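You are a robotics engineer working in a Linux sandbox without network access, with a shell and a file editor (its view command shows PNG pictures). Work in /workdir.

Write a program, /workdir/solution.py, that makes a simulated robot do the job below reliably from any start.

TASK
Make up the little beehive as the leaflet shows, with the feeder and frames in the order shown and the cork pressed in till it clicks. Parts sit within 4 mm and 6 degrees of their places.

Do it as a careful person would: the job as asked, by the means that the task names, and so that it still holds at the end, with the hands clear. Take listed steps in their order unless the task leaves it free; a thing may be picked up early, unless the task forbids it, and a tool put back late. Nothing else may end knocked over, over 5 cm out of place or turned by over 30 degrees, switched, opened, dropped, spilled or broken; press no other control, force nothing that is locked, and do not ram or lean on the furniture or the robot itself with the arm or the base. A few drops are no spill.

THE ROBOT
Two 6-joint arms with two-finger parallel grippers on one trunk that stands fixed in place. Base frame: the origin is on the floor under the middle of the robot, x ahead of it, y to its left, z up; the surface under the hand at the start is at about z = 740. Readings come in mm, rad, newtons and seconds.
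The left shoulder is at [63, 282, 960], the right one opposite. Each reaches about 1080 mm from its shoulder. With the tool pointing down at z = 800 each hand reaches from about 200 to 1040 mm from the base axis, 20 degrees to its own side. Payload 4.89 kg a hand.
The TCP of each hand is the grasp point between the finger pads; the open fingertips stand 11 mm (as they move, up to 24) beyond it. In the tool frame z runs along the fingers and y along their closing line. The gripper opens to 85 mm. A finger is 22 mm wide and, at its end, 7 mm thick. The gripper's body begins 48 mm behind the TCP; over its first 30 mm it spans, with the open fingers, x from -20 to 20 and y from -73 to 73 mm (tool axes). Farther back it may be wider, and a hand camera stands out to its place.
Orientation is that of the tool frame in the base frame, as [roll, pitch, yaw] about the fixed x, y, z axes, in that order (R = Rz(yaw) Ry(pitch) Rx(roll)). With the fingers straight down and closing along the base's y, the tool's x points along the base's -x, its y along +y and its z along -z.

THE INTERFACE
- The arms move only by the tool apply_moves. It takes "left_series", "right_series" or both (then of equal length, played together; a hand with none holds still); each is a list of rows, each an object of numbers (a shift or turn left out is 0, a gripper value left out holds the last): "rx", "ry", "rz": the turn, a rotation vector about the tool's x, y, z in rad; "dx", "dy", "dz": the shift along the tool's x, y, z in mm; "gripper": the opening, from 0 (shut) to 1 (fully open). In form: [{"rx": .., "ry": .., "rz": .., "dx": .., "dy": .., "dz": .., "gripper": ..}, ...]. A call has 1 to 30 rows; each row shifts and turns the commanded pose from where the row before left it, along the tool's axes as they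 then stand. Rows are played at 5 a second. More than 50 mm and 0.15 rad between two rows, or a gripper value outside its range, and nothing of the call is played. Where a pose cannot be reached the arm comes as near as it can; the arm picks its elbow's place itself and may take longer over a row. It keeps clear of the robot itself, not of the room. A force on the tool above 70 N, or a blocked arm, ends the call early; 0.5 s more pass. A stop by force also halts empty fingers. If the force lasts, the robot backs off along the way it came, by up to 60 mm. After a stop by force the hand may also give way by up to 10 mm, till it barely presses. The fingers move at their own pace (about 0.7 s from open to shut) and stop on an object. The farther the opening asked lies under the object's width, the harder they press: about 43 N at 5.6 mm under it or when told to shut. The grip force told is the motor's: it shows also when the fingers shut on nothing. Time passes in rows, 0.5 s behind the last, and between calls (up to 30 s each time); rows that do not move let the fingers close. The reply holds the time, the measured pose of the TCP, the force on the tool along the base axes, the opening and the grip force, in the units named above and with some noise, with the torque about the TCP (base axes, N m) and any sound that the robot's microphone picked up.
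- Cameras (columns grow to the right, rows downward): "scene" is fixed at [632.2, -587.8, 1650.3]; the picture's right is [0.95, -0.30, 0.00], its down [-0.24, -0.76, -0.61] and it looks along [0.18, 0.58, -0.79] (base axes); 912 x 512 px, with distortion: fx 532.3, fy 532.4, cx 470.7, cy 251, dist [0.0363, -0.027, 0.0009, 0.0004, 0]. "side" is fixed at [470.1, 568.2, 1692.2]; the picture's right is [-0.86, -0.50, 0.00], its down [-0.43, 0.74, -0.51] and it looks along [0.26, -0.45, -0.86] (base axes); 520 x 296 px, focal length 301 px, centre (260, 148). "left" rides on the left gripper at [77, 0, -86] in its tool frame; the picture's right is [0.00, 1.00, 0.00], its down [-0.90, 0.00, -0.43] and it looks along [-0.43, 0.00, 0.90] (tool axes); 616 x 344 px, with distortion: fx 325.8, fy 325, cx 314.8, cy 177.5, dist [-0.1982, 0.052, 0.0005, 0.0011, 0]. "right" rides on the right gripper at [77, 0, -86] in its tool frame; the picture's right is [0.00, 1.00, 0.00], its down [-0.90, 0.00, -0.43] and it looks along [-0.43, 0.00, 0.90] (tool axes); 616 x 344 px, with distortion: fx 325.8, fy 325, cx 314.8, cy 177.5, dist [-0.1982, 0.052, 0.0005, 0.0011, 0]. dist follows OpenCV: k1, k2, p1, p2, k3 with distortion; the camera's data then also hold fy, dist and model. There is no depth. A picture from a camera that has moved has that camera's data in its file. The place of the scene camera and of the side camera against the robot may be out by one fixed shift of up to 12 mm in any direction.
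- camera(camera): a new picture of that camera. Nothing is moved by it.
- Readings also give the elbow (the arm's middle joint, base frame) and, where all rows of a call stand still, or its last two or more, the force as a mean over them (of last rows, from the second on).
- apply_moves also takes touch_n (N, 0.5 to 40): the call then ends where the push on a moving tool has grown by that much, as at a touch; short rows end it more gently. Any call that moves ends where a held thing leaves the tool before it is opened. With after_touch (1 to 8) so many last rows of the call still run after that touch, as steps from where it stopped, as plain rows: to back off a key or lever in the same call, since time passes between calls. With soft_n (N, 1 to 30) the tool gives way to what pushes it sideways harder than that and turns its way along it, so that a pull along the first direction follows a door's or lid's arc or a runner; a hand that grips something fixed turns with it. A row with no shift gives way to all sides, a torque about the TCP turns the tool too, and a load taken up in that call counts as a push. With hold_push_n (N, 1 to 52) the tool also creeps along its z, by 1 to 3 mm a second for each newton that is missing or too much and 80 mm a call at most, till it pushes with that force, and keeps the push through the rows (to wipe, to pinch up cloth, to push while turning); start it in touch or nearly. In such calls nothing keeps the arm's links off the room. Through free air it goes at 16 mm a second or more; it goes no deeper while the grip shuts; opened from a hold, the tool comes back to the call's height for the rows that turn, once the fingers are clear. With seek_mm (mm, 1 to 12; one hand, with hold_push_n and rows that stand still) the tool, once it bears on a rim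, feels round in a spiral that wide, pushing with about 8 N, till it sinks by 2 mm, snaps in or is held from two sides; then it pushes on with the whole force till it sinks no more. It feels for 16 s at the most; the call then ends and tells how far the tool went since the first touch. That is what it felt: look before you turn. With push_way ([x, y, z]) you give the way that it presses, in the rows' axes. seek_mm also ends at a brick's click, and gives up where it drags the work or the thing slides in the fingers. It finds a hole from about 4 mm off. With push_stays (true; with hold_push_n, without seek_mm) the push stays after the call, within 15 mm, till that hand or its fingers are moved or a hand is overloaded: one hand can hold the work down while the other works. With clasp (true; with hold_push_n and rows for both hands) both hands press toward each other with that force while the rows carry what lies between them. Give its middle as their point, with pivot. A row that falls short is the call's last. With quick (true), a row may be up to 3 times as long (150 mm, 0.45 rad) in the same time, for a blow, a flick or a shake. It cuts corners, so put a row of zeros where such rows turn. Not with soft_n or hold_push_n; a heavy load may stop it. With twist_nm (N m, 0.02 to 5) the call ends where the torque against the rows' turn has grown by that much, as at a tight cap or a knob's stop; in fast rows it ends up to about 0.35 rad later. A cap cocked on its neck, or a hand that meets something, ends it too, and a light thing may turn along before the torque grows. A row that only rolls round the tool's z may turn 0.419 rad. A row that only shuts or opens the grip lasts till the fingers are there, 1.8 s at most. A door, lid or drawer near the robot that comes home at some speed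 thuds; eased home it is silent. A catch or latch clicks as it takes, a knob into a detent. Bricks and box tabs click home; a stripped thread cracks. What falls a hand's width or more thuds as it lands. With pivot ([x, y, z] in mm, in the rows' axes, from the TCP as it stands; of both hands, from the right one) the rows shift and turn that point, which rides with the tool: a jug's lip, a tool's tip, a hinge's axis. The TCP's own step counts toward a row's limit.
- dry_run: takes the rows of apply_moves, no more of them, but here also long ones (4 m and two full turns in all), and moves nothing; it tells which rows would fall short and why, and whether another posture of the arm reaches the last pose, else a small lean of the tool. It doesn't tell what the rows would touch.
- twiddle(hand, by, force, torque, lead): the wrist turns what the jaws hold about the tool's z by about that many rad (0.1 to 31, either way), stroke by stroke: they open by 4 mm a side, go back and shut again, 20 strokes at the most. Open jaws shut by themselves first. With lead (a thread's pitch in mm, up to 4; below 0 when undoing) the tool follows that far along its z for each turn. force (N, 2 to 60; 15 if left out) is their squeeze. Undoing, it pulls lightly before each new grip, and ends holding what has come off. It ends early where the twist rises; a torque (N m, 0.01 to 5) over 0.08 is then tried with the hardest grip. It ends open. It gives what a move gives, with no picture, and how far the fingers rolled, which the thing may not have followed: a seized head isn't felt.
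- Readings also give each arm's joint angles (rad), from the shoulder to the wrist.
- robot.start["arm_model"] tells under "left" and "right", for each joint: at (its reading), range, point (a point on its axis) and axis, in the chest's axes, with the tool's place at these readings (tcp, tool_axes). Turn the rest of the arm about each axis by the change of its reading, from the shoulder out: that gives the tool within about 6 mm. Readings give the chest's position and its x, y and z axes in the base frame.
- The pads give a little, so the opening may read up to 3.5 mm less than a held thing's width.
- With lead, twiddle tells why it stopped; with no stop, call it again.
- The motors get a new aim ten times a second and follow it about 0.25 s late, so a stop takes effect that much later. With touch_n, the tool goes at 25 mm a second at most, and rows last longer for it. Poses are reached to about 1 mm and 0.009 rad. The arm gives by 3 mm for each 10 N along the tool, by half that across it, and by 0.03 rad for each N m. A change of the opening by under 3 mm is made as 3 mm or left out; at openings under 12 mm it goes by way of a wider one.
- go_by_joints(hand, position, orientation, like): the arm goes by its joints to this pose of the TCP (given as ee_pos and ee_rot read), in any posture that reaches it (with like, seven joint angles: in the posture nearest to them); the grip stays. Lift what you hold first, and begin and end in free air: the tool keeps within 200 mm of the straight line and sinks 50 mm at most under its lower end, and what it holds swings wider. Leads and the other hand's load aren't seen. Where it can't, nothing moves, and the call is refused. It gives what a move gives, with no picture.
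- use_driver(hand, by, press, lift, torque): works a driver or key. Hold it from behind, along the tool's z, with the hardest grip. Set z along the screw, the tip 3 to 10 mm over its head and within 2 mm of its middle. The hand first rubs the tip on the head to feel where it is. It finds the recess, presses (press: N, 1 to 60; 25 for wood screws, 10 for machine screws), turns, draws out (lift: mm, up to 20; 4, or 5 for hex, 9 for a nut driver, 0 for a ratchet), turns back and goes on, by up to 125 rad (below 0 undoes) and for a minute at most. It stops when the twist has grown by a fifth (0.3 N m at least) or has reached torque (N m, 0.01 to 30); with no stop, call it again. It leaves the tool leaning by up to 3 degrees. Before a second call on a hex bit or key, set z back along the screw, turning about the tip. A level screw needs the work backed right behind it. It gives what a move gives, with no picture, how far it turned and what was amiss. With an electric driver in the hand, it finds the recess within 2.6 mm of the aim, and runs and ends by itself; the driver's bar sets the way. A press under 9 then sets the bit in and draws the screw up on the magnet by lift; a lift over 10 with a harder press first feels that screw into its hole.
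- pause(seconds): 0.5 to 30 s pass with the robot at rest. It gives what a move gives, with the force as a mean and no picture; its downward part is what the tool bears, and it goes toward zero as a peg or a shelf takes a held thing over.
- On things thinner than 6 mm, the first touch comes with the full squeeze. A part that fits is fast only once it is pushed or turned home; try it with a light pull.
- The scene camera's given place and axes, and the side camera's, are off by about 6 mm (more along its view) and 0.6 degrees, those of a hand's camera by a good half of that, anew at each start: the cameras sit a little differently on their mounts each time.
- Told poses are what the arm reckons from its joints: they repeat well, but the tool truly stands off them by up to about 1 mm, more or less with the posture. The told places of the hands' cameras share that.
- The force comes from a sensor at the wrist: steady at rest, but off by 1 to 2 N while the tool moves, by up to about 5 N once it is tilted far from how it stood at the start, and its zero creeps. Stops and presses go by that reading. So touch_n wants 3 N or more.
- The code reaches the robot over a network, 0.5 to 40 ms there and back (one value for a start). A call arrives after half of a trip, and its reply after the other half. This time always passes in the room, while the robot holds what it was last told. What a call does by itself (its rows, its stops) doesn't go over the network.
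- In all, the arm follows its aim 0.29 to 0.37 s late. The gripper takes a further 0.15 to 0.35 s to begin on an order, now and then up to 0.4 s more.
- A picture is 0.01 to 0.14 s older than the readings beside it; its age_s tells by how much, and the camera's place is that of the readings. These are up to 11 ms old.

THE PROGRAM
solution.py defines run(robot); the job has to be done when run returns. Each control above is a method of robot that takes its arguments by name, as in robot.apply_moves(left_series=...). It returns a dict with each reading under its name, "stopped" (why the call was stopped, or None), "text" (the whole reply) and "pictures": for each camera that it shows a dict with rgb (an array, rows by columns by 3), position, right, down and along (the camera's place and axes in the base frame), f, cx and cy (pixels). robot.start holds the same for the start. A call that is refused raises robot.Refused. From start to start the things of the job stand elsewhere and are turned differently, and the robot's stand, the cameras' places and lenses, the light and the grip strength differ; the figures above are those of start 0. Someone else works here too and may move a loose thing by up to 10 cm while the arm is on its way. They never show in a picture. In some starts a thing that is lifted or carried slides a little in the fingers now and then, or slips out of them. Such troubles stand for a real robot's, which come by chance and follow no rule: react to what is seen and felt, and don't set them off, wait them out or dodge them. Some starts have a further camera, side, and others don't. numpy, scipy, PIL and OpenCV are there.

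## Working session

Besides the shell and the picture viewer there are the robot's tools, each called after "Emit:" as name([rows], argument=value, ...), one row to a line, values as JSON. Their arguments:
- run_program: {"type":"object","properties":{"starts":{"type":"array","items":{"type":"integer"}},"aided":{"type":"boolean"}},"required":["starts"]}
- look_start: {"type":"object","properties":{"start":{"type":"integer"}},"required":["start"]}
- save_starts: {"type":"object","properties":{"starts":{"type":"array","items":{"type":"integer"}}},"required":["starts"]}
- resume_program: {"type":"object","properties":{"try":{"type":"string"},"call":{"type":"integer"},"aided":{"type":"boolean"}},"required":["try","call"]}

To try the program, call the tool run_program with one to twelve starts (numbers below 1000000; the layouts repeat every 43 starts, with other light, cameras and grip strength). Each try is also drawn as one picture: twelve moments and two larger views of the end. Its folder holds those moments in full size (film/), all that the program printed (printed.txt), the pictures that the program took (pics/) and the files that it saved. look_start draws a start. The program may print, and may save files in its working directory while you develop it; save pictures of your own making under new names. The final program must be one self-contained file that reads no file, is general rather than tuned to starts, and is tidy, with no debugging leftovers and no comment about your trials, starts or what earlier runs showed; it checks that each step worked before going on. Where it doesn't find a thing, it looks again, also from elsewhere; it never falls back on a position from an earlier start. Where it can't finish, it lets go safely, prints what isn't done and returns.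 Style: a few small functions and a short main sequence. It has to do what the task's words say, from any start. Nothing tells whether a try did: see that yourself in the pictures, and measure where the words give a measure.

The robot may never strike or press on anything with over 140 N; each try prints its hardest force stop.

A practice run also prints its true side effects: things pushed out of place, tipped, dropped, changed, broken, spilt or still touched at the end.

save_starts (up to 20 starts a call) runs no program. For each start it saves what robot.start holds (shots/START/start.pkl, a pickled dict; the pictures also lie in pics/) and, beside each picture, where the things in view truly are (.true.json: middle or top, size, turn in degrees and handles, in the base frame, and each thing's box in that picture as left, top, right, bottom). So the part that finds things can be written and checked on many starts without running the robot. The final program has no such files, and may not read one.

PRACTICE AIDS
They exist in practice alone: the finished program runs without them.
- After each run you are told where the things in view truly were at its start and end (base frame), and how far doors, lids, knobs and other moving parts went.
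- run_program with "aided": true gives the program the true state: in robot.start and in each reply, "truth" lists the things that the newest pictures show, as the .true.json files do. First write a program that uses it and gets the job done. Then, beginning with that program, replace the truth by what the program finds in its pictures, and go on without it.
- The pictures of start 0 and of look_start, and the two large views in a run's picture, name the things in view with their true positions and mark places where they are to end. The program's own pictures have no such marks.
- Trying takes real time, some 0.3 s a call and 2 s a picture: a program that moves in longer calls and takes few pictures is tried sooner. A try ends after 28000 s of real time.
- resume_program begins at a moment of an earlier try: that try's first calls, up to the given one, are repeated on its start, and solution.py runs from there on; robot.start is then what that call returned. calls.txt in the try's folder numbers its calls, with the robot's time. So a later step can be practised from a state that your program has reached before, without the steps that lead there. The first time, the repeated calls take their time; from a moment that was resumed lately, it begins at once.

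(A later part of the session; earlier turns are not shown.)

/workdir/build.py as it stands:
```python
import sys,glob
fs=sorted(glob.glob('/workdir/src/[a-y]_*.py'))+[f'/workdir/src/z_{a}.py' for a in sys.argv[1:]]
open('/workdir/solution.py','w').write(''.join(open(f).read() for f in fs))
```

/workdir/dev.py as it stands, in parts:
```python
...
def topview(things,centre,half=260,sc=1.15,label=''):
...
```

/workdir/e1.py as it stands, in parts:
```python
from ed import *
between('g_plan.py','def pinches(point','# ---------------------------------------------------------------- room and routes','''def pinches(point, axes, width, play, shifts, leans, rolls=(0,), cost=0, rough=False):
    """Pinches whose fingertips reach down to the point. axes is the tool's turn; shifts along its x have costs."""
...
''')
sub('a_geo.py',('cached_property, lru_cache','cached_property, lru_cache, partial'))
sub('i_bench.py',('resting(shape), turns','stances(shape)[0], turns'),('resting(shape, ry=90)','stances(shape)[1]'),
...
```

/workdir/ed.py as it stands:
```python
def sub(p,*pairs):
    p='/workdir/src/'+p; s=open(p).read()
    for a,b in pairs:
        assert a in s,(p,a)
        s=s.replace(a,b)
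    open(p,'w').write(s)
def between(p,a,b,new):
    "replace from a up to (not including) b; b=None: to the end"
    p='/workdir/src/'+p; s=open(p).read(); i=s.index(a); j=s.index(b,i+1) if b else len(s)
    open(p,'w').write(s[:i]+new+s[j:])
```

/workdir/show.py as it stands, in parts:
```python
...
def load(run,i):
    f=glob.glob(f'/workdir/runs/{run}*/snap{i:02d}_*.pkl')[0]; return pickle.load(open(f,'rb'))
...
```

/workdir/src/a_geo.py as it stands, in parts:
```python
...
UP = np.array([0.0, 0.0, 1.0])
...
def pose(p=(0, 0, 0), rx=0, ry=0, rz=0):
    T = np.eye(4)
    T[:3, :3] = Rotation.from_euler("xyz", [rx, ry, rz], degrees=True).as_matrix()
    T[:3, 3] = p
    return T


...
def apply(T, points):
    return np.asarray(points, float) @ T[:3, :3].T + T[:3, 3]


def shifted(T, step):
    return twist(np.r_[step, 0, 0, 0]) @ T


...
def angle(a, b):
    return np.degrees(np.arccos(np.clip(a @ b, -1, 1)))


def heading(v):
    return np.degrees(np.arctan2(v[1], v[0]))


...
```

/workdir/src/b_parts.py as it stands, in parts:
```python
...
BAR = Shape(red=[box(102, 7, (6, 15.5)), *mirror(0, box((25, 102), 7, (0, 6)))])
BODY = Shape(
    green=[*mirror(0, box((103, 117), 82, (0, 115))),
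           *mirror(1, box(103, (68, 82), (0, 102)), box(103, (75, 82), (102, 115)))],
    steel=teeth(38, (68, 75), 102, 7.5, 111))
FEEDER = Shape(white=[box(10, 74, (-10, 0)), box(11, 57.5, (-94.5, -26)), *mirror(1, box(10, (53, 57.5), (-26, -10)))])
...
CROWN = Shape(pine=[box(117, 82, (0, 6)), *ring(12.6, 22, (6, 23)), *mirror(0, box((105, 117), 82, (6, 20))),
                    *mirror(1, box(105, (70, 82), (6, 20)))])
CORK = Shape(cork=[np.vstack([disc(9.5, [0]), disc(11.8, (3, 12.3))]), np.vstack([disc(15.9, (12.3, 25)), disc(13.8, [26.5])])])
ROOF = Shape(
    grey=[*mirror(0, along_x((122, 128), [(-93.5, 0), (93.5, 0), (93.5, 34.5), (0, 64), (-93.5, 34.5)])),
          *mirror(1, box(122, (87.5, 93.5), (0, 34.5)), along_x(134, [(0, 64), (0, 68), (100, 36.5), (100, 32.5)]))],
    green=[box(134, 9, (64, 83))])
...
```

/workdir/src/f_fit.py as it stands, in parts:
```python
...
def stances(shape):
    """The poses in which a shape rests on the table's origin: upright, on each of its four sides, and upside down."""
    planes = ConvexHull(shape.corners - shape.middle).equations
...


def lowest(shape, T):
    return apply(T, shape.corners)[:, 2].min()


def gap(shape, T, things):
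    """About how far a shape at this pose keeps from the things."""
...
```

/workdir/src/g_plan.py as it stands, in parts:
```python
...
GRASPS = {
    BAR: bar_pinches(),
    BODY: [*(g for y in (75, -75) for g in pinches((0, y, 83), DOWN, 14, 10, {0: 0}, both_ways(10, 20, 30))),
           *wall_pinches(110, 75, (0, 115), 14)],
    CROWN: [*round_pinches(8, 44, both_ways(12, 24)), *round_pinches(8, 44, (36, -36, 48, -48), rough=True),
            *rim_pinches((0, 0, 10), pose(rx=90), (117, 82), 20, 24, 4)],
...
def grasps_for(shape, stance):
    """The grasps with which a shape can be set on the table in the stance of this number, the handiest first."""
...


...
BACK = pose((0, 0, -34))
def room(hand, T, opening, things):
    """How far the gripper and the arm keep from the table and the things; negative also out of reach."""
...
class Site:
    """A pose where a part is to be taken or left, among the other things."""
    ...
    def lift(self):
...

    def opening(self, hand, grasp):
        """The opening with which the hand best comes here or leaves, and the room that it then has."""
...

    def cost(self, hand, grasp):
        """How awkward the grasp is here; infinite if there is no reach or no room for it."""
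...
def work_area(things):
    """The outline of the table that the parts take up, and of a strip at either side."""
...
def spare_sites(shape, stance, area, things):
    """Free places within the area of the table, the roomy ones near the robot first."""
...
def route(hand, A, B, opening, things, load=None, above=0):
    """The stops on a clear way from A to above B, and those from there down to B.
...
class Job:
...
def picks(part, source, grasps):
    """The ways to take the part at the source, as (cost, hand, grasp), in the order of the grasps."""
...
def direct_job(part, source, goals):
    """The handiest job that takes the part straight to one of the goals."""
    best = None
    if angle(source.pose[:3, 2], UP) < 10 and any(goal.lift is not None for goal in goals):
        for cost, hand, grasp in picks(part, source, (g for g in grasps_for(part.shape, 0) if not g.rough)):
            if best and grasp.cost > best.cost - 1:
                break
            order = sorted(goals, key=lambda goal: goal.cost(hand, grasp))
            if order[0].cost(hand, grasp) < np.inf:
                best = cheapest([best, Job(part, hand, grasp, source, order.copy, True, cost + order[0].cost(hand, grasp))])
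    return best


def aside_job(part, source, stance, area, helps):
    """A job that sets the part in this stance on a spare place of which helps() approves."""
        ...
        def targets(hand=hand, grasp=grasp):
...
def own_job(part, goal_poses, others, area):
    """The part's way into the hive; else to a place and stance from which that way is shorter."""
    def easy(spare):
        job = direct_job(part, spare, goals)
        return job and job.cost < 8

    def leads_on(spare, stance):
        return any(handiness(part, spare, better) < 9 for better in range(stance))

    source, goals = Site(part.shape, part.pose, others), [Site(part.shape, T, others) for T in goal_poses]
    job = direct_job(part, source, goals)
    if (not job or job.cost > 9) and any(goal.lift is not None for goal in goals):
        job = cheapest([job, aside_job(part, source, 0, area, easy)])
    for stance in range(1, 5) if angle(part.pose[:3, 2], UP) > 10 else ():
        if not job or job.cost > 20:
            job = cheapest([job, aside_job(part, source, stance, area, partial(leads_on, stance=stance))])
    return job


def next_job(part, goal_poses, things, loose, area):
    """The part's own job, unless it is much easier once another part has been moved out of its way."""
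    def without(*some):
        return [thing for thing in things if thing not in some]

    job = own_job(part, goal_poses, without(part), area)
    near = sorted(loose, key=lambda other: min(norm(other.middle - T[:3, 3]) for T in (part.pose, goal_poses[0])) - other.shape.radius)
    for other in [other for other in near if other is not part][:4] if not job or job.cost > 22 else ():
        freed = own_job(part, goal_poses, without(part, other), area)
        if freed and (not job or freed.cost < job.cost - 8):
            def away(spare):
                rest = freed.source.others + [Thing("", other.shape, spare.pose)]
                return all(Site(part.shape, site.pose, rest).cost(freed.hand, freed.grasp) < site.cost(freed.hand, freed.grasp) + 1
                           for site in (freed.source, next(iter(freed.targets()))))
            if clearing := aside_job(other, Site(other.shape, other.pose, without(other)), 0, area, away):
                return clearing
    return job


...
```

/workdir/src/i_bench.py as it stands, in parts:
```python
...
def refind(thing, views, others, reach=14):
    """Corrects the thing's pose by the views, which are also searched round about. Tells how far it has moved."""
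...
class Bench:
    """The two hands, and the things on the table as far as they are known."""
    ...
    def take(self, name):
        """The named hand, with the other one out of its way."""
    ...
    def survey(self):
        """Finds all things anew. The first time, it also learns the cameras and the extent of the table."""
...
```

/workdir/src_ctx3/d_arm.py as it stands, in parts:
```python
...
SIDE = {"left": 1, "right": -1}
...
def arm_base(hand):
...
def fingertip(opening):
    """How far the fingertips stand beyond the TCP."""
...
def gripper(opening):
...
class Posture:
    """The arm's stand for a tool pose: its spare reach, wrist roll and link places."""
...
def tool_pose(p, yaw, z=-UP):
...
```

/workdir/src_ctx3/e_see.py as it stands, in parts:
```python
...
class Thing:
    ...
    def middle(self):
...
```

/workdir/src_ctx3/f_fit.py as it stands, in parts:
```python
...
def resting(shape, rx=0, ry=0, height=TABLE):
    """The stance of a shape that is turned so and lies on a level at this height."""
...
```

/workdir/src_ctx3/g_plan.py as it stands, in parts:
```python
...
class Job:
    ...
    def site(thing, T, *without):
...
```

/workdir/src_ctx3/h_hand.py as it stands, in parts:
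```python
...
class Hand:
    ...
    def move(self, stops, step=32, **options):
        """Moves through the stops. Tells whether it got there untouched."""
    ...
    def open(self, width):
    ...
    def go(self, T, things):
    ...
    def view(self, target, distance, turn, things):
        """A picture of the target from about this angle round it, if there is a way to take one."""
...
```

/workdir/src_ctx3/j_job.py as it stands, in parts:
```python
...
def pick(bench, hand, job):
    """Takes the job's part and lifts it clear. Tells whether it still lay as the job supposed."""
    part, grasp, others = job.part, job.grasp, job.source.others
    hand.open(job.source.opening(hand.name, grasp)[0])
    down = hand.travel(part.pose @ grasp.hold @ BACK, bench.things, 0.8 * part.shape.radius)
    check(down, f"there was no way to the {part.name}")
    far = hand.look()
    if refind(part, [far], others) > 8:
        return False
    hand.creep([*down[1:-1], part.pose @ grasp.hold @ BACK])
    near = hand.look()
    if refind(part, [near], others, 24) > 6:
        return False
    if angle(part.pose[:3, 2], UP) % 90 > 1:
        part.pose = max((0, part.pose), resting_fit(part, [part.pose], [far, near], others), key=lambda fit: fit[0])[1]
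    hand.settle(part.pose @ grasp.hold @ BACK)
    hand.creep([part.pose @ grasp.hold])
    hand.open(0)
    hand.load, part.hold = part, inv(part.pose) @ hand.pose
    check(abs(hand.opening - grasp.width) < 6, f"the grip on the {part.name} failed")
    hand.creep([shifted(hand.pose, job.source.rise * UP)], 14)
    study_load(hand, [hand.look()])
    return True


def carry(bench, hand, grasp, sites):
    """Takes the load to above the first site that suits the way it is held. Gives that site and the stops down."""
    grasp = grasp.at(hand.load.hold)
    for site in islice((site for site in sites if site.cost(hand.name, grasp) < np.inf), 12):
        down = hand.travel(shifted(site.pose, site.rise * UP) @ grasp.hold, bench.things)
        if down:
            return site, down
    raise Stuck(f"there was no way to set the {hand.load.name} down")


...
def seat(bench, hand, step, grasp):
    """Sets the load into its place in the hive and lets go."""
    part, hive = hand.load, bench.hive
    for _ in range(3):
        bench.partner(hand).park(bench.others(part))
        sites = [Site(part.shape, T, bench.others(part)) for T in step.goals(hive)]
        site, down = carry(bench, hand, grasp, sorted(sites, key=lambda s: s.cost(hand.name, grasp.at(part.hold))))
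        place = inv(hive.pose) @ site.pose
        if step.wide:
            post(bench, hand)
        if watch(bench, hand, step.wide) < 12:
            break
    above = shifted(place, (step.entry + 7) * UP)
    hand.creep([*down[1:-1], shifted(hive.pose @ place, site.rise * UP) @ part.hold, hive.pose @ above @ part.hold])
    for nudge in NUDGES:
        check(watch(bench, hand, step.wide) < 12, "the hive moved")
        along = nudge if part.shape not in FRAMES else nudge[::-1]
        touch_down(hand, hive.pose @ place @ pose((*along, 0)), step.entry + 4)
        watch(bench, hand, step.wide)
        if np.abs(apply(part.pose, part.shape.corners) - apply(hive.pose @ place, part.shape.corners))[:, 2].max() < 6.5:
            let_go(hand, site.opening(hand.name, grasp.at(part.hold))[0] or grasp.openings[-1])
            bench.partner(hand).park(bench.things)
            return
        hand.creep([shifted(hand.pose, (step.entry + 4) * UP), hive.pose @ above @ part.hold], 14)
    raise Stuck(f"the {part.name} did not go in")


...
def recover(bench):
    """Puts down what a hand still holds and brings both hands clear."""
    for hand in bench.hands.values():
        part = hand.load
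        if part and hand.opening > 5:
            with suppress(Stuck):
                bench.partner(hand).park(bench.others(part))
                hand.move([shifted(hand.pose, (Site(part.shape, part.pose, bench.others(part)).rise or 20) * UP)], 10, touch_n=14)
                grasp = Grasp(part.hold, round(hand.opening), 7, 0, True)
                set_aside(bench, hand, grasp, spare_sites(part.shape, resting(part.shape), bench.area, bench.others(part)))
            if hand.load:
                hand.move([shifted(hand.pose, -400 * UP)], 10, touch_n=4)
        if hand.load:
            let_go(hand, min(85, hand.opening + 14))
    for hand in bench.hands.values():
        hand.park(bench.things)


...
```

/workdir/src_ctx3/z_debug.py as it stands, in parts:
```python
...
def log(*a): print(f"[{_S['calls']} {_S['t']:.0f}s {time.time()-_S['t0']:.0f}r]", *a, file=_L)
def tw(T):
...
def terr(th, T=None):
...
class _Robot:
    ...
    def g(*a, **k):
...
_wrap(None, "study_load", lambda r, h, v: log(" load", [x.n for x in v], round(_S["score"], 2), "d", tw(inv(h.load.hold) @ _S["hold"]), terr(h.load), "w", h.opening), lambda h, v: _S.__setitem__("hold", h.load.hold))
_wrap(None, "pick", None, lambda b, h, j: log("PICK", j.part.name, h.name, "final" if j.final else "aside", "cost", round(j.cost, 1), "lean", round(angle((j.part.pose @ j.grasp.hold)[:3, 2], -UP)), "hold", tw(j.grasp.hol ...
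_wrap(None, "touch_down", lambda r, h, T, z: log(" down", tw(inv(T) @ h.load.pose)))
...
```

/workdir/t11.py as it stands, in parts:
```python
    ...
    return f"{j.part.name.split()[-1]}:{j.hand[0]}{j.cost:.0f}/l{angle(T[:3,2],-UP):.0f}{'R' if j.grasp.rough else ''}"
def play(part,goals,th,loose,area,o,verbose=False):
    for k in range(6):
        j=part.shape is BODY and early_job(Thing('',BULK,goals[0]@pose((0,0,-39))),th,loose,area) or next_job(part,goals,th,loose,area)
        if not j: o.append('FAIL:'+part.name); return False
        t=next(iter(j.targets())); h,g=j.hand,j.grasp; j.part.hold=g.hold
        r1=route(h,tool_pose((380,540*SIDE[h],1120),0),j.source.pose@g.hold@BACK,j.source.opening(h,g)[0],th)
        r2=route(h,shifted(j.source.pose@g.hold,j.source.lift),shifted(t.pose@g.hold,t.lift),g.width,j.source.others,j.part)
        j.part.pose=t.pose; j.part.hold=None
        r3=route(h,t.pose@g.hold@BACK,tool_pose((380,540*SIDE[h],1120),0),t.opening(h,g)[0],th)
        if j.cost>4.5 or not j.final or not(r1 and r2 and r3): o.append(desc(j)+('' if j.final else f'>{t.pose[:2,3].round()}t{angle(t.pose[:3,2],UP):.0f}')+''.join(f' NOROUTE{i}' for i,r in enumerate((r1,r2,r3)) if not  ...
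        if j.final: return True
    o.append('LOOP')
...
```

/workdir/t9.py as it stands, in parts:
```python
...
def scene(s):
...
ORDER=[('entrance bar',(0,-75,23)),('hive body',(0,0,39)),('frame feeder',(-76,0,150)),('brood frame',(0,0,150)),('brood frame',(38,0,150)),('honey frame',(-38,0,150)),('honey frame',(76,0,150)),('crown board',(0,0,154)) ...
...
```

```bash
cd /workdir && python - <<'E'
from ed import *
sub('g_plan.py',
('''            if clearing := aside_job(other, Site(other.shape, other.pose, without(other)), 0, area, away):
                return clearing
''','''            source = Site(other.shape, other.pose, without(other))
            for stance in range(1 if other.upright else 5):
                if clearing := aside_job(other, source, stance, area, away):
                    return clearing
'''),
('for stance in range(1, 5) if angle(part.pose[:3, 2], UP) > 10 else ():','for stance in range(1, 1 if part.upright else 5):'),
('if angle(source.pose[:3, 2], UP) < 10 and any','if upright(source.pose) and any'),
('other.upright','upright(other.pose)'),('part.upright','upright(part.pose)'))
sub('a_geo.py',('def heading(v):','''def upright(T):
    return angle(T[:3, 2], UP) < 10


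def heading(v):'''))
E
cat > t24.py <<'E'
# random resting poses after a drop: can the planner get the part home?
from t11 import *
rng=np.random.default_rng(int(sys.argv[1])); T0=time.time()
while time.time()-T0<float(sys.argv[2]):
    s=int(rng.integers(43)); k=int(rng.choice([0,0,1,2,2,3,4,5,6,7,8,8,8,9])); th=scene(s); fl=[t for t in th if t.name=='hive floor'][0]
    for t in th: t.failed=[]
    loose=[t for t in th if t.shape in GRASPS]; area=work_area(th)
    for n,p in ORDER[:k+1]:
        part=[t for t in loose if t.name==n][0]; start=part.middle
        if (n,p)==ORDER[k]: break
        part.pose=fl.pose@pose(p); loose.remove(part)
    goals=[fl.pose@pose(p,rz=a) for a in range(0,360,30 if part.shape is CORK else 180)]
    st=int(rng.choice({BAR:[0,3,4,5],CORK:[0,1,1,5],BODY:[0,0,1,3],CROWN:[0],ROOF:[0,3,5]}.get(part.shape,[0,1,1,1,2,2,2])))
    others=[t for t in th if t is not part]
    for _ in range(500):
        u=rng.random(); xy=(start*u+fl.middle*(1-u))[:2]+rng.normal(size=2)*70
        part.pose=pose((*xy,0),rz=rng.random()*360)@stances(part.shape)[st]
        if gap(part.shape,part.pose,others)>0 and xy[0]>area[:,0].min(): break
    else: continue
    o=[]; t0=time.time(); g=gap(part.shape,part.pose,others); P=part.pose; ok=play(part,goals,th,loose,area,o)
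    print('OK  ' if ok else 'FAIL',s,n,'st',st,xy.round(),f'gap {g:.0f} {time.time()-t0:.0f}s',' '.join(x.split(':')[-1] if x.startswith(n.split()[-1]) else x for x in o),flush=True)
    if not ok: cv2.imwrite(f'pics/fail_{sys.argv[1]}_{s}_{k}.png',topview(th,xy,260,0.8,f'{s} {n} {st}'))
E
rm -f pics/fail_*; (python t24.py 1 420 > o1.txt 2>&1 & python t24.py 2 420 > o2.txt 2>&1; wait); cat o1.txt o2.txt | awk '{print $1,$3,$4,$6}' | sort | uniq -c; grep -h -E "FAIL|NOROUTE" o1.txt o2.txt
```

```text
      7 FAIL brood frame 1
      2 FAIL brood frame 2
      3 FAIL cork stopper 0
     16 FAIL cork stopper 1
      3 FAIL cork stopper 5
      1 FAIL entrance bar 5
      1 FAIL frame feeder 2
      1 FAIL hive body 3
      1 FAIL hive roof 0
      3 FAIL hive roof 3
      1 FAIL hive roof 5
      7 FAIL honey frame 1
      2 FAIL honey frame 2
      7 OK brood frame 0
     21 OK brood frame 1
     18 OK brood frame 2
     12 OK cork stopper 0
     13 OK cork stopper 1
     10 OK cork stopper 5
     26 OK crown board 0
     11 OK entrance bar 0
     10 OK entrance bar 3
      8 OK entrance bar 4
     16 OK entrance bar 5
     10 OK frame feeder 0
     13 OK frame feeder 1
     19 OK frame feeder 2
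      9 OK hive body 0
      3 OK hive body 1
      5 OK hive body 3
      5 OK hive roof 0
      9 OK hive roof 3
      6 OK hive roof 5
      3 OK honey frame 0
      9 OK honey frame 1
     12 OK honey frame 2
FAIL 41 cork stopper st 1 [938. -95.] gap 30 0s FAIL:cork stopper
FAIL 21 brood frame st 1 [793. 126.] gap 4 1s FAIL:brood frame
FAIL 26 cork stopper st 1 [ 859. -129.] gap 30 0s FAIL:cork stopper
FAIL 42 cork stopper st 0 [795.  53.] gap 6 1s FAIL:cork stopper
FAIL 34 hive roof st 3 [ 740. -357.] gap 29 8s r16/l27R>[589. 133.]t90 l16/l90R>[615.  99.]t90 l16/l90R>[615.  99.]t90 l16/l90R>[615.  99.]t90 l16/l90R>[615.  99.]t90 l16/l90R>[615.  99.]t90 LOOP
OK   25 frame feeder st 2 [677. 181.] gap 2 3s l5/l0R>[621. 342.]t0 NOROUTE1
FAIL 10 cork stopper st 5 [ 978. -164.] gap 30 0s FAIL:cork stopper
OK   7 frame feeder st 1 [892. -20.] gap 1 4s r5/l12R>[607.  66.]t0 NOROUTE1
OK   12 honey frame st 2 [821. 223.] gap 7 2s l5/l1R>[702. 363.]t0 NOROUTE1
FAIL 12 brood frame st 1 [783. 166.] gap 7 1s FAIL:brood frame
FAIL 31 frame feeder st 2 [769. -75.] gap 1 2s FAIL:frame feeder
FAIL 8 honey frame st 1 [780.  55.] gap 6 1s FAIL:honey frame
FAIL 22 honey frame st 1 [957. 243.] gap 12 0s FAIL:honey frame
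FAIL 30 honey frame st 1 [871. 247.] gap 5 1s FAIL:honey frame
FAIL 27 cork stopper st 1 [ 885. -134.] gap 6 0s FAIL:cork stopper
OK   26 honey frame st 1 [841. 259.] gap 12 2s l5/l1R>[565. 315.]t0 NOROUTE1
FAIL 40 honey frame st 1 [880. 326.] gap 22 1s FAIL:honey frame
FAIL 10 hive roof st 0 [ 984. -352.] gap 4 0s FAIL:hive roof
FAIL 19 honey frame st 1 [739. 365.] gap 30 1s FAIL:honey frame
FAIL 38 cork stopper st 1 [861. 190.] gap 21 0s FAIL:cork stopper
FAIL 40 cork stopper st 1 [ 789. -122.] gap 6 0s FAIL:cork stopper
FAIL 41 honey frame st 1 [979. 248.] gap 10 1s FAIL:honey frame
FAIL 0 cork stopper st 1 [957. -54.] gap 21 0s FAIL:cork stopper
OK   6 hive roof st 5 [ 764. -268.] gap 30 3s r16/l0R>[576. 289.]t90 l7/l60>[ 690. -287.]t0 NOROUTE0
OK   4 hive roof st 3 [ 944. -381.] gap 30 5s r20/l40R>[ 729. -333.]t90 NOROUTE1 r12/l45R>[ 740. -389.]t0
FAIL 23 cork stopper st 1 [ 712. -166.] gap 7 0s FAIL:cork stopper
FAIL 37 hive roof st 3 [ 710. -339.] gap 14 5s r16/l27R>[624. 252.]t90 l16/l90R>[624. 252.]t90 l16/l90R>[624. 252.]t90 l16/l90R>[624. 252.]t90 l16/l90R>[624. 252.]t90 l16/l90R>[624. 252.]t90 LOOP
FAIL 13 honey frame st 2 [834. 354.] gap 16 1s FAIL:honey frame
OK   36 brood frame st 0 [678. 157.] gap 2 2s l11/l70R>[545. 159.]t0 NOROUTE2
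FAIL 9 cork stopper st 1 [810. 206.] gap 25 0s FAIL:cork stopper
OK   40 entrance bar st 4 [837. -76.] gap 24 4s r15/l0R>[ 598. -499.]t90 r10/l90>[ 662. -137.]t0 NOROUTE0
OK   3 brood frame st 2 [608.  43.] gap 10 2s l5/l1R>[556. 292.]t0 NOROUTE1
FAIL 30 honey frame st 2 [875. 305.] gap 6 1s FAIL:honey frame
FAIL 12 cork stopper st 0 [874. -15.] gap 5 1s FAIL:cork stopper
FAIL 36 brood frame st 1 [663. 214.] gap 3 1s FAIL:brood frame
OK   38 hive roof st 5 [ 824. -201.] gap 24 3s r16/l0R>[ 522. -205.]t90 r5/l70>[ 636. -277.]t0 NOROUTE0
OK   10 honey frame st 1 [794. 185.] gap 2 2s l5/l1R>[750. 423.]t0 NOROUTE1
FAIL 19 cork stopper st 1 [ 696. -154.] gap 13 1s FAIL:cork stopper
OK   41 honey frame st 1 [951. 260.] gap 1 3s l4/l0>[616.  11.]t0 l5/l1R>[688. 371.]t0 NOROUTE1
FAIL 10 hive roof st 3 [ 785. -374.] gap 29 11s r16/l27R>[721. 154.]t90 r17/l90R>[721. 154.]t90 r17/l90R>[721. 154.]t90 r17/l90R>[721. 154.]t90 r17/l90R>[721. 154.]t90 r17/l90R>[721. 154.]t90 LOOP
FAIL 0 brood frame st 1 [1030.  309.] gap 7 1s FAIL:brood frame
OK   16 brood frame st 2 [770. 283.] gap 12 2s l5/l1R>[712. 379.]t0 NOROUTE1
FAIL 13 honey frame st 1 [819. 388.] gap 24 1s FAIL:honey frame
OK   22 brood frame st 1 [743. 155.] gap 15 2s l5/l1R>[710. 405.]t0 NOROUTE1
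OK   28 hive body st 1 [683. 187.] gap 18 4s l5/l80>[688. 154.]t0 NOROUTE0
OK   0 honey frame st 1 [872. 302.] gap 7 2s l5/l1R>[724. 389.]t0 NOROUTE1
FAIL 20 cork stopper st 1 [ 778. -110.] gap 30 0s FAIL:cork stopper
FAIL 28 cork stopper st 5 [ 929. -220.] gap 30 0s FAIL:cork stopper
FAIL 17 cork stopper st 1 [ 847. -113.] gap 13 0s FAIL:cork stopper
FAIL 17 cork stopper st 1 [835. -39.] gap 1 0s FAIL:cork stopper
FAIL 10 hive body st 3 [638. 150.] gap 30 13s stopper:r6/l24>[702. 279.]t0 l18/l90R>[750. 432.]t90 l13/l70>[750. 318.]t90 l12/l90>[750. 318.]t90 l12/l90>[750. 318.]t90 l12/l90>[750. 318.]t90 LOOP
FAIL 31 cork stopper st 5 [795. -43.] gap 30 0s FAIL:cork stopper
OK   11 honey frame st 1 [771. 209.] gap 5 2s l5/l1R>[671. 312.]t0 NOROUTE1
FAIL 25 brood frame st 1 [886.  24.] gap 4 0s FAIL:brood frame
OK   32 honey frame st 1 [884. 221.] gap 2 2s l15/l30R>[482.  16.]t0 NOROUTE1
OK   23 brood frame st 2 [589. 200.] gap 10 2s l5/l1R>[526. 295.]t0 NOROUTE1
FAIL 13 brood frame st 1 [886. 149.] gap 2 1s FAIL:brood frame
FAIL 3 brood frame st 1 [646.  98.] gap 5 1s FAIL:brood frame
FAIL 4 cork stopper st 1 [901.  73.] gap 11 0s FAIL:cork stopper
FAIL 34 entrance bar st 5 [659. -48.] gap 14 5s FAIL:entrance bar
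FAIL 37 cork stopper st 1 [906. -80.] gap 30 0s FAIL:cork stopper
FAIL 24 brood frame st 2 [549. 184.] gap 21 1s FAIL:brood frame
FAIL 34 hive roof st 5 [ 758. -471.] gap 29 8s r16/l0R>[589. 133.]t90 l16/l90R>[615.  99.]t90 l16/l90R>[615.  99.]t90 l16/l90R>[615.  99.]t90 l16/l90R>[615.  99.]t90 l16/l90R>[615.  99.]t90 LOOP
FAIL 37 cork stopper st 1 [852.  67.] gap 5 0s FAIL:cork stopper
FAIL 39 brood frame st 2 [600. 232.] gap 10 1s FAIL:brood frame
OK   8 frame feeder st 2 [695. 191.] gap 8 2s l5/l0R>[587. 319.]t0 NOROUTE1
FAIL 32 cork stopper st 1 [770.   4.] gap 6 0s FAIL:cork stopper
FAIL 22 cork stopper st 0 [833.  39.] gap 9 1s FAIL:cork stopper
OK   28 hive roof st 3 [ 877. -440.] gap 30 4s r16/l27R>[622. 250.]t90 l16/l90R>[598. 178.]t90 l15/l45R>[ 760. -374.]t0 NOROUTE0
```

```bash
cd /workdir && python - <<'E'
from ed import *
sub('g_plan.py',('for better in range(stance))','for better in range(1 if stance < 3 else 3))'))
s=open('t11.py').read()
s=s.replace("""        r2=route(""","""        if not r1: why(h,tool_pose((380,540*SIDE[h],1120),0),j.source.pose@g.hold@BACK,j.source.opening(h,g)[0],th,None,o)
        r2=route(""").replace("""        j.part.pose=t.pose;""","""        if not r2: why(h,shifted(j.source.pose@g.hold,j.source.lift),shifted(t.pose@g.hold,t.lift),g.width,j.source.others,j.part,o)
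        j.part.pose=t.pose;""").replace("def play(","""def why(h,A,B,w,th,load,o):
    import dev; _t=dev.through; out=[]
    def thr(hand,stops,step=32,load=None):
        P=_t(hand,stops,step,load)
        if step==24:
            for k,T in enumerate(P):
                po=Posture(hand,T); r=room(hand,T,w,th); gp=gap(load.shape,T@inv(load.hold),th) if load else 30
                if po.spare<=0 or min(r,gp)<0.5: out.append(f'{k}/{len(P)} sp{po.spare:.0f} ro{po.roll:.0f} {"" if po.fine else "UNFINE "}r{r:.0f} g{gp:.0f}'); break
        return P
    dev.through=thr; route(h,A,B,w,th,load); dev.through=_t
    o.append(f'[rolls {Posture(h,A).roll:.0f} {Posture(h,B).roll:.0f} z{A[:3,2].round(1)}{B[:3,2].round(1)} '+'; '.join(out[:16:7])+']')
def play(""")
open('t11.py','w').write(s)
E
rm -f pics/fail_*; (python t24.py 1 130 > o1.txt 2>&1 & python t24.py 2 130 > o2.txt 2>&1; wait); grep -h -E "LOOP|NOROUTE" o1.txt o2.txt | cut -c1-330
```

```text
FAIL 34 hive roof st 3 [ 740. -357.] gap 29 6s r16/l27R>[589. 133.]t90 l16/l90R>[615.  99.]t90 l16/l90R>[615.  99.]t90 l16/l90R>[615.  99.]t90 l16/l90R>[615.  99.]t90 l16/l90R>[615.  99.]t90 LOOP
OK   25 frame feeder st 2 [677. 181.] gap 2 3s [rolls 114 90 z[-0.  0. -1.][-0.3 -1.   0. ] 1/48 sp312 ro114 r23 g-8; 1/60 sp313 ro114 r23 g-8; 1/74 sp313 ro114 r23 g-8] l5/l0R>[621. 342.]t0 NOROUTE1
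OK   7 frame feeder st 1 [892. -20.] gap 1 5s [rolls -11 90 z[ 0.2  0.1 -1. ][ 0.5 -0.9  0. ] 15/29 sp134 ro37 UNFINE r-1 g26; 26/46 sp210 ro45 UNFINE r-1 g30; 33/60 sp245 ro62 UNFINE r-1 g30] r5/l12R>[607.  66.]t0 NOROUTE1
OK   12 honey frame st 2 [821. 223.] gap 7 2s [rolls 10 -90 z[ 0.  0. -1.][-0.3 -1.   0. ] 1/67 sp198 ro10 r23 g-9; 1/72 sp198 ro10 r23 g-9; 1/87 sp197 ro10 r24 g-8] l5/l1R>[702. 363.]t0 NOROUTE1
OK   41 honey frame st 1 [951. 260.] gap 1 4s l4/l0>[616.  11.]t0 [rolls -7 -90 z[-0.  0. -1.][-0. -1.  0.] 1/68 sp95 ro-7 r30 g-3; 2/75 sp93 ro-7 r30 g-8; 2/85 sp92 ro-7 r30 g-6] l5/l1R>[688. 371.]t0 NOROUTE1
FAIL 10 hive roof st 3 [ 785. -374.] gap 29 11s r16/l27R>[721. 154.]t90 r17/l90R>[721. 154.]t90 r17/l90R>[721. 154.]t90 r17/l90R>[721. 154.]t90 r17/l90R>[721. 154.]t90 r17/l90R>[721. 154.]t90 LOOP
OK   16 brood frame st 2 [770. 283.] gap 12 3s [rolls 14 -90 z[ 0.  0. -1.][-0. -1.  0.] 1/61 sp278 ro14 r30 g-1; 1/76 sp279 ro14 r30 g-1; 1/91 sp279 ro14 r30 g-0] l5/l1R>[712. 379.]t0 NOROUTE1
OK   22 brood frame st 1 [743. 155.] gap 15 3s [rolls -59 -90 z[-0.  0. -1.][-0. -1.  0.] 2/56 sp246 ro-59 r30 g-7; 1/66 sp250 ro-59 r30 g-6; 2/80 sp246 ro-59 r30 g-6] l5/l1R>[710. 405.]t0 NOROUTE1
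OK   28 hive body st 1 [683. 187.] gap 18 5s [rolls 44 10 z[ 0.  0. -1.][-0.2  1.  -0.2] 31/37 sp16 ro10 r-3 g30; 43/51 sp14 ro10 r-1 g30; 57/63 sp14 ro10 r-2 g30] l5/l80>[688. 154.]t0 NOROUTE0
OK   0 honey frame st 1 [872. 302.] gap 7 2s [rolls 14 -90 z[ 0.  0. -1.][-0. -1.  0.] 1/69 sp162 ro14 r7 g-5; 1/75 sp161 ro14 r11 g-8; 1/91 sp162 ro14 r8 g-6] l5/l1R>[724. 389.]t0 NOROUTE1
```

```bash
cd /workdir && cat > t25.py <<'E'
from t11 import *
th=scene(34); fl=[t for t in th if t.name=='hive floor'][0]
loose=[t for t in th if t.shape in GRASPS]; area=work_area(th)
for n,p in ORDER:
    part=[t for t in loose if t.name==n][0]; part.failed=[]
    if n=='hive roof': break
    part.pose=fl.pose@pose(p); loose.remove(part)
goals=[fl.pose@pose(p,rz=a) for a in (0,180)]; others=[t for t in th if t is not part]
part.pose=pose((740,-357,0),rz=20)@stances(ROOF)[3]
j=next_job(part,goals,th,loose,area); part.pose=next(iter(j.targets())).pose; print(part.middle,fl.middle)
src=Site(ROOF,part.pose,others); ways=sorted(islice(picks(part,src,grasps_for(ROOF,0)),30),key=lambda w:w[0])[:8]
sites=spare_sites(ROOF,stances(ROOF)[0],area,others); print(len(sites))
G=[Site(ROOF,T,others) for T in goals]
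for c,h,g in ways:
    cs=np.array([s.cost(h,g) for s in sites[:1500]]); print(round(c,1),h,tw(g.hold),(cs<3).sum(),(cs<99).sum(),[(s.pose[:2,3].round().tolist(),getattr(direct_job(part,s,G),'cost',None)) for s,x in zip(sites,cs) if x<3][:3])
E
python t25.py
```

```text
[630.82910156 133.29846191 874.        ] [ 637.99476508 -171.85009138  766.        ]
704
7.6 left [-13.99   0.    91.98   0.   135.     0.  ] 0 0 []
10.6 left [ 16.01   0.    91.98   0.   135.     0.  ] 0 0 []
```

```bash
cd /workdir && cat > src/z_exp.py <<'E'


def _run(robot):
    bench = Bench(robot); bench.survey()
    for shape, point, push, lean in ((FEEDER, None, 6, 0), (FEEDER, None, 12, 35), (CROWN, (60, 0, 6), 12, 20), (CORK, (0, 0, 26.5), 5, 0), (CORK, (0, 0, 26.5), 5, 30)):
        part = [p for p in bench.loose if p.shape is shape][0]
        hand = bench.take("left" if part.middle[1] > 0 else "right"); hand.open(0)
        top = apply(part.pose, point) if point else apply(part.pose, (0, 0, -60)) + 11 * UP
        away = heading(top - arm_base(hand.name))
        T = tool_pose(top, away + 180 * (lean > 0) * 0, apply(pose(ry=-lean, rz=away), -UP)) @ pose((0, 0, -fingertip(0)))
        T = shifted(T, (top[2] - lowest(gripper(0), T)) * UP)
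        ways = [apply(pose(rz=a), (50, 0, 0)) for a in range(0, 360, 30)]
        way = max(ways, key=lambda w: min(min(gap(shape, shifted(part.pose, k * w), bench.others(part)), room(hand.name, shifted(T, k * w + 2 * UP), 0, bench.others(part))) + 9 * (1 - k) - .01 * w[0] for k in (.3, .6, 1)))
        if not hand.go(shifted(T, 15 * UP), bench.things): log("no way"); continue
        hand.move([shifted(T, -6 * UP)], 2, touch_n=3); p0 = hand.pose[:3, 3]; c0 = part.middle
        hand.move([shifted(hand.pose, way)], 4, hold_push_n=push, push_way=(-hand.pose[2, :3]).tolist())
        log("DRAG", part.name, push, lean, way.round(), (hand.pose[:3, 3] - p0).round(), hand.reply[hand.name + "_ft_force"], hand.reply["text"][:200])
        hand.move([shifted(hand.pose, 150 * UP - (60, 0, 0))], 10)
        v = hand.view(part.middle, 300, 0, bench.things)
        with suppress(Stuck): refind(part, v, bench.others(part))
        log("  moved", (part.middle - c0).round(), terr(part))
    recover(bench)
E
python - <<'E'
from ed import *
sub('j_job.py',('job.source.rise * UP)], 14','job.source.lift)], 14'),('shifted(site.pose, site.rise * UP)','shifted(site.pose, site.lift)'),('shifted(hive.pose @ place, site.rise * UP)','shifted(hive.pose @ place, site.lift)'),('resting(part.shape)','stances(part.shape)[0]'))
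sub('z_debug.py',('"rise", j.source.rise','"lift", j.source.lift.round()'))
E
python build.py debug exp
```

```text
(no output)
```

Emit:
run_program(starts=[36,35], aided=true)

```text
start 36: the program ran to its end; ended at 117 s after 44 calls; force stops 0; side effects: none; picture: runs/016_start36/film.png
truly, at the start (base frame, mm): hive floor middle [582.0, -82.0, 766.0], turned -92.0 degrees; entrance bar middle [800.0, -97.0, 748.0], turned -120.0 degrees; hive body middle [580.0, 194.0, 797.0], turned -94.0 degrees; frame feeder middle [822.0, 45.0, 751.0], turned 86.0 degrees; honey frame middle [786.0, 273.0, 800.0], turned -95.0 degrees; brood frame middle [790.0, 317.0, 800.0], turned -95.0 degrees; brood frame middle [774.0, 142.0, 800.0], turned -95.0 degrees; honey frame middle [782.0, 229.0, 800.0], turned -95.0 degrees; crown board middle [577.0, -417.0, 751.0], turned 88.0 degrees; hive roof middle [809.0, -346.0, 782.0], turned 90.0 degrees; cork stopper middle [640.0, -257.0, 753.0], turned 177.0 degrees; frame holder middle [782.0, 229.0, 793.0], turned -95.0 degrees
truly, at the end (base frame, mm): hive floor middle [582.0, -82.0, 766.0], turned -92.0 degrees; entrance bar middle [800.0, -98.0, 748.0], turned -120.0 degrees; hive body middle [580.0, 194.0, 797.0], turned -94.0 degrees; frame feeder middle [777.0, 45.0, 751.0], turned 86.0 degrees; honey frame middle [786.0, 273.0, 800.0], turned -95.0 degrees; brood frame middle [790.0, 317.0, 800.0], turned -95.0 degrees; brood frame middle [774.0, 142.0, 800.0], turned -95.0 degrees; honey frame middle [782.0, 229.0, 800.0], turned -95.0 degrees; crown board middle [577.0, -417.0, 751.0], turned 88.0 degrees; hive roof middle [809.0, -346.0, 782.0], turned 90.0 degrees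; cork stopper middle [640.0, -257.0, 753.0], turned 177.0 degrees; frame holder middle [782.0, 229.0, 793.0], turned -95.0 degrees; hive leaflet middle [1045.0, -116.0, 873.0], turned -92.0 degrees
ed(T, 15 * UP), bench.things): log("no way"); continue
           ~~~~~~~^^^^^^^^^^^^^^^^^^^^^^^^^^^^^^^^^^^
  File "solution.py", line 1130, in go
    self.creep(down[1:])
    ~~~~~~~~~~^^^^^^^^^^
  File "solution.py", line 1105, in creep
    check(self.move(stops, 10, touch_n=touch), "something was in the way")
    ~~~~~^^^^^^^^^^^^^^^^^^^^^^^^^^^^^^^^^^^^^^^^^^^^^^^^^^^^^^^^^^^^^^^^^
  File "solution.py", line 1067, in check
    raise Stuck(trouble)
<run_path>.Stuck: something was in the way

built 0 views 13 stucks ['something was in the way']

start 35: the program ran to its end; ended at 207 s after 75 calls; force stops 0; side effects: none; picture: runs/016_start35/film.png
truly, at the start (base frame, mm): hive floor middle [602.0, -25.0, 766.0], turned -98.0 degrees; entrance bar middle [789.0, 28.0, 748.0], turned -66.0 degrees; hive body middle [567.0, 365.0, 797.0], turned -89.0 degrees; frame feeder middle [863.0, 78.0, 751.0], turned -153.0 degrees; honey frame middle [757.0, 317.0, 800.0], turned -90.0 degrees; brood frame middle [757.0, 361.0, 800.0], turned -90.0 degrees; brood frame middle [756.0, 185.0, 800.0], turned -90.0 degrees; honey frame middle [756.0, 273.0, 800.0], turned -90.0 degrees; crown board middle [579.0, -349.0, 751.0], turned -88.0 degrees; hive roof middle [792.0, -382.0, 782.0], turned -95.0 degrees; cork stopper middle [883.0, -92.0, 753.0], turned 164.0 degrees; frame holder middle [756.0, 273.0, 793.0], turned -90.0 degrees
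truly, at the end (base frame, mm): hive floor middle [602.0, -25.0, 766.0], turned -98.0 degrees; entrance bar middle [789.0, 28.0, 748.0], turned -66.0 degrees; hive body middle [567.0, 365.0, 797.0], turned -89.0 degrees; frame feeder middle [839.0, 70.0, 751.0], turned -153.0 degrees; honey frame middle [754.0, 322.0, 800.0], turned -90.0 degrees; brood frame middle [755.0, 366.0, 800.0], turned -90.0 degrees; brood frame middle [753.0, 191.0, 800.0], turned -90.0 degrees; honey frame middle [754.0, 279.0, 800.0], turned -90.0 degrees; crown board middle [549.0, -344.0, 751.0], turned -72.0 degrees; hive roof middle [792.0, -382.0, 782.0], turned -95.0 degrees; cork stopper middle [875.0, -121.0, 755.0], turned -171.0 degrees
built 0 views 17 stucks []
```

```bash
cd /workdir && for s in 36 35; do sed -n '17,$p' runs/016_start$s/log.txt | grep -v -E '^ |^Trace' | cut -c1-175; done
```

```text
[38 104s 166r] DRAG feeder 6 0 [-50.   0.   0.] [-49.  -0.  -0.] [1.1, -0.3, 4.5] t: 104.1
left_ee_pos: [771.6, 31.8, 785.0]
left_ee_rot: [-3.138, 0.003, 2.67]
left_ft_force: [1.1, -0.3, 4.5]
left_mean force: [1.51, 0.01, 5.01]
left_torque: [0.05, 0.04, 0.01]
left_opening: 0.0
left
[41 111s 178r]  refind feeder [12] 0.74 moved 45.6 err[-0.9 -0.5  0. ] y-0.3 t90.0/89
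[41 111s 178r]   moved [-46.  -0.   0.] err[-0.9 -0.5  0. ] y-0.3 t90.0/89
[44 117s 188r]   stop left row 8 : touch  [761.9, 38.8, 835.9] [1.3, 0.1, 0.2] 0.0
[44 117s 188r] STUCK something was in the way score 0.74 in ['run', '_run', 'go', 'creep']
[44 117s 188r] Traceback (most recent call last):
<run_path>.Stuck: something was in the way

[44 117s 188r] END
[38 104s 151r] DRAG feeder 6 0 [ -0. -50.   0.] [  1. -49.   0.] [0.9, 2.3, 6.0] t: 103.9
left_ee_pos: [851.8, 23.4, 785.0]
left_ee_rot: [-3.14, 0.005, 2.724]
left_ft_force: [0.9, 2.3, 6.0]
left_mean force: [0.75, 2.23, 6.17]
left_torque: [-0.03, -0.01, 0.02]
left_opening: 0.0
lef
[41 110s 164r]  refind feeder [12] 0.76 moved 46.8 err[-1.5  2.  -0. ] y8.5 t90.0/89
[41 110s 164r]   moved [  1. -47.   0.] err[-1.5  2.  -0. ] y8.5 t90.0/89
[45 121s 180r]   stop left row 11 : touch  [839.0, 32.8, 786.8] [-1.0, -0.5, 2.6] 0.0
[46 125s 189r] DRAG feeder 12 35 [-25.  43.   0.] [-25.  40.  -0.] [0.7, -5.3, 12.9] t: 124.9
left_ee_pos: [814.4, 73.1, 786.6]
left_ee_rot: [3.137, 0.618, 2.672]
left_ft_force: [0.7, -5.3, 12.9]
left_mean force: [0.78, -5.9, 12.43]
left_torque: [0.22, -0.09, 0.02]
left_opening: 0.0
l
[49 131s 200r]  refind feeder [13] 0.76 moved 47.7 err[-2.1  2.2  0. ] y-18.0 t90.0/89
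[49 131s 200r]   moved [-26.  40.   0.] err[-2.1  2.2  0. ] y-18.0 t90.0/89
[54 150s 229r]   stop right row 9 : touch  [568.7, -290.8, 773.8] [-0.4, 0.0, 1.0] 0.0
[55 154s 235r] DRAG crown board 12 20 [-50.   0.   0.] [-48.  -0.   0.] [5.0, -0.3, 11.6] t: 153.6
left_ee_pos: [378.6, 538.3, 1120.1]
left_ee_rot: [3.141, 0.005, -3.14]
left_ft_force: [0.6, -0.1, 0.0]
left_mean force: [0.65, 0.0, -0.19]
left_torque: [0.01, 0.07, 0.0]
left_opening: 0.0
lef
[58 160s 244r]  refind crown board [14] 0.88 moved 30.6 err[-0.4  0.8  0.5] y0.0 t0.0/0
[58 160s 244r]   moved [-30.   5.  -0.] err[-0.4  0.8  0.5] y0.0 t0.0/0
[62 172s 264r]   stop right row 9 : touch  [883.3, -91.9, 791.2] [0.1, -0.1, 1.4] 0.0
[63 176s 271r] DRAG cork 5 0 [-43. -25.   0.] [-43. -26.  -0.] [-1.2, 0.2, 3.7] t: 175.9
left_ee_pos: [378.6, 538.2, 1120.2]
left_ee_rot: [3.141, 0.005, -3.14]
left_ft_force: [0.0, 0.0, 0.4]
left_mean force: [0.05, 0.17, 0.04]
left_torque: [0.0, -0.02, 0.01]
left_opening: 0.0
lef
[66 182s 282r]  refind cork [15] 0.81 moved 19.4 err[0.3 1.3 0.3] y15.5 t0.0/0
[66 182s 282r]   moved [-17.  -9.   0.] err[0.3 1.3 0.3] y15.5 t0.0/0
[70 192s 297r]   stop right row 10 : touch  [855.9, -104.9, 793.8] [-0.9, -0.9, 2.0] 0.0
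[71 196s 304r] DRAG cork 5 30 [ 25. -43.   0.] [ 25. -44.  -9.] [-0.3, -1.4, 1.3] t: 195.9
left_ee_pos: [378.8, 538.2, 1120.1]
left_ee_rot: [3.141, 0.005, -3.14]
left_ft_force: [0.3, -0.2, -0.1]
left_mean force: [0.37, -0.01, -0.13]
left_torque: [0.03, 0.04, -0.01]
left_opening: 0.
[74 202s 314r]  refind cork [16] 0.52 moved 22.1 err[-6.9 -1.8 -1.7] y-9.9 t0.0/68
[74 202s 314r]   moved [  2. -22.   0.] err[-6.9 -1.8 -1.7] y-9.9 t0.0/68
[75 207s 321r] END
```

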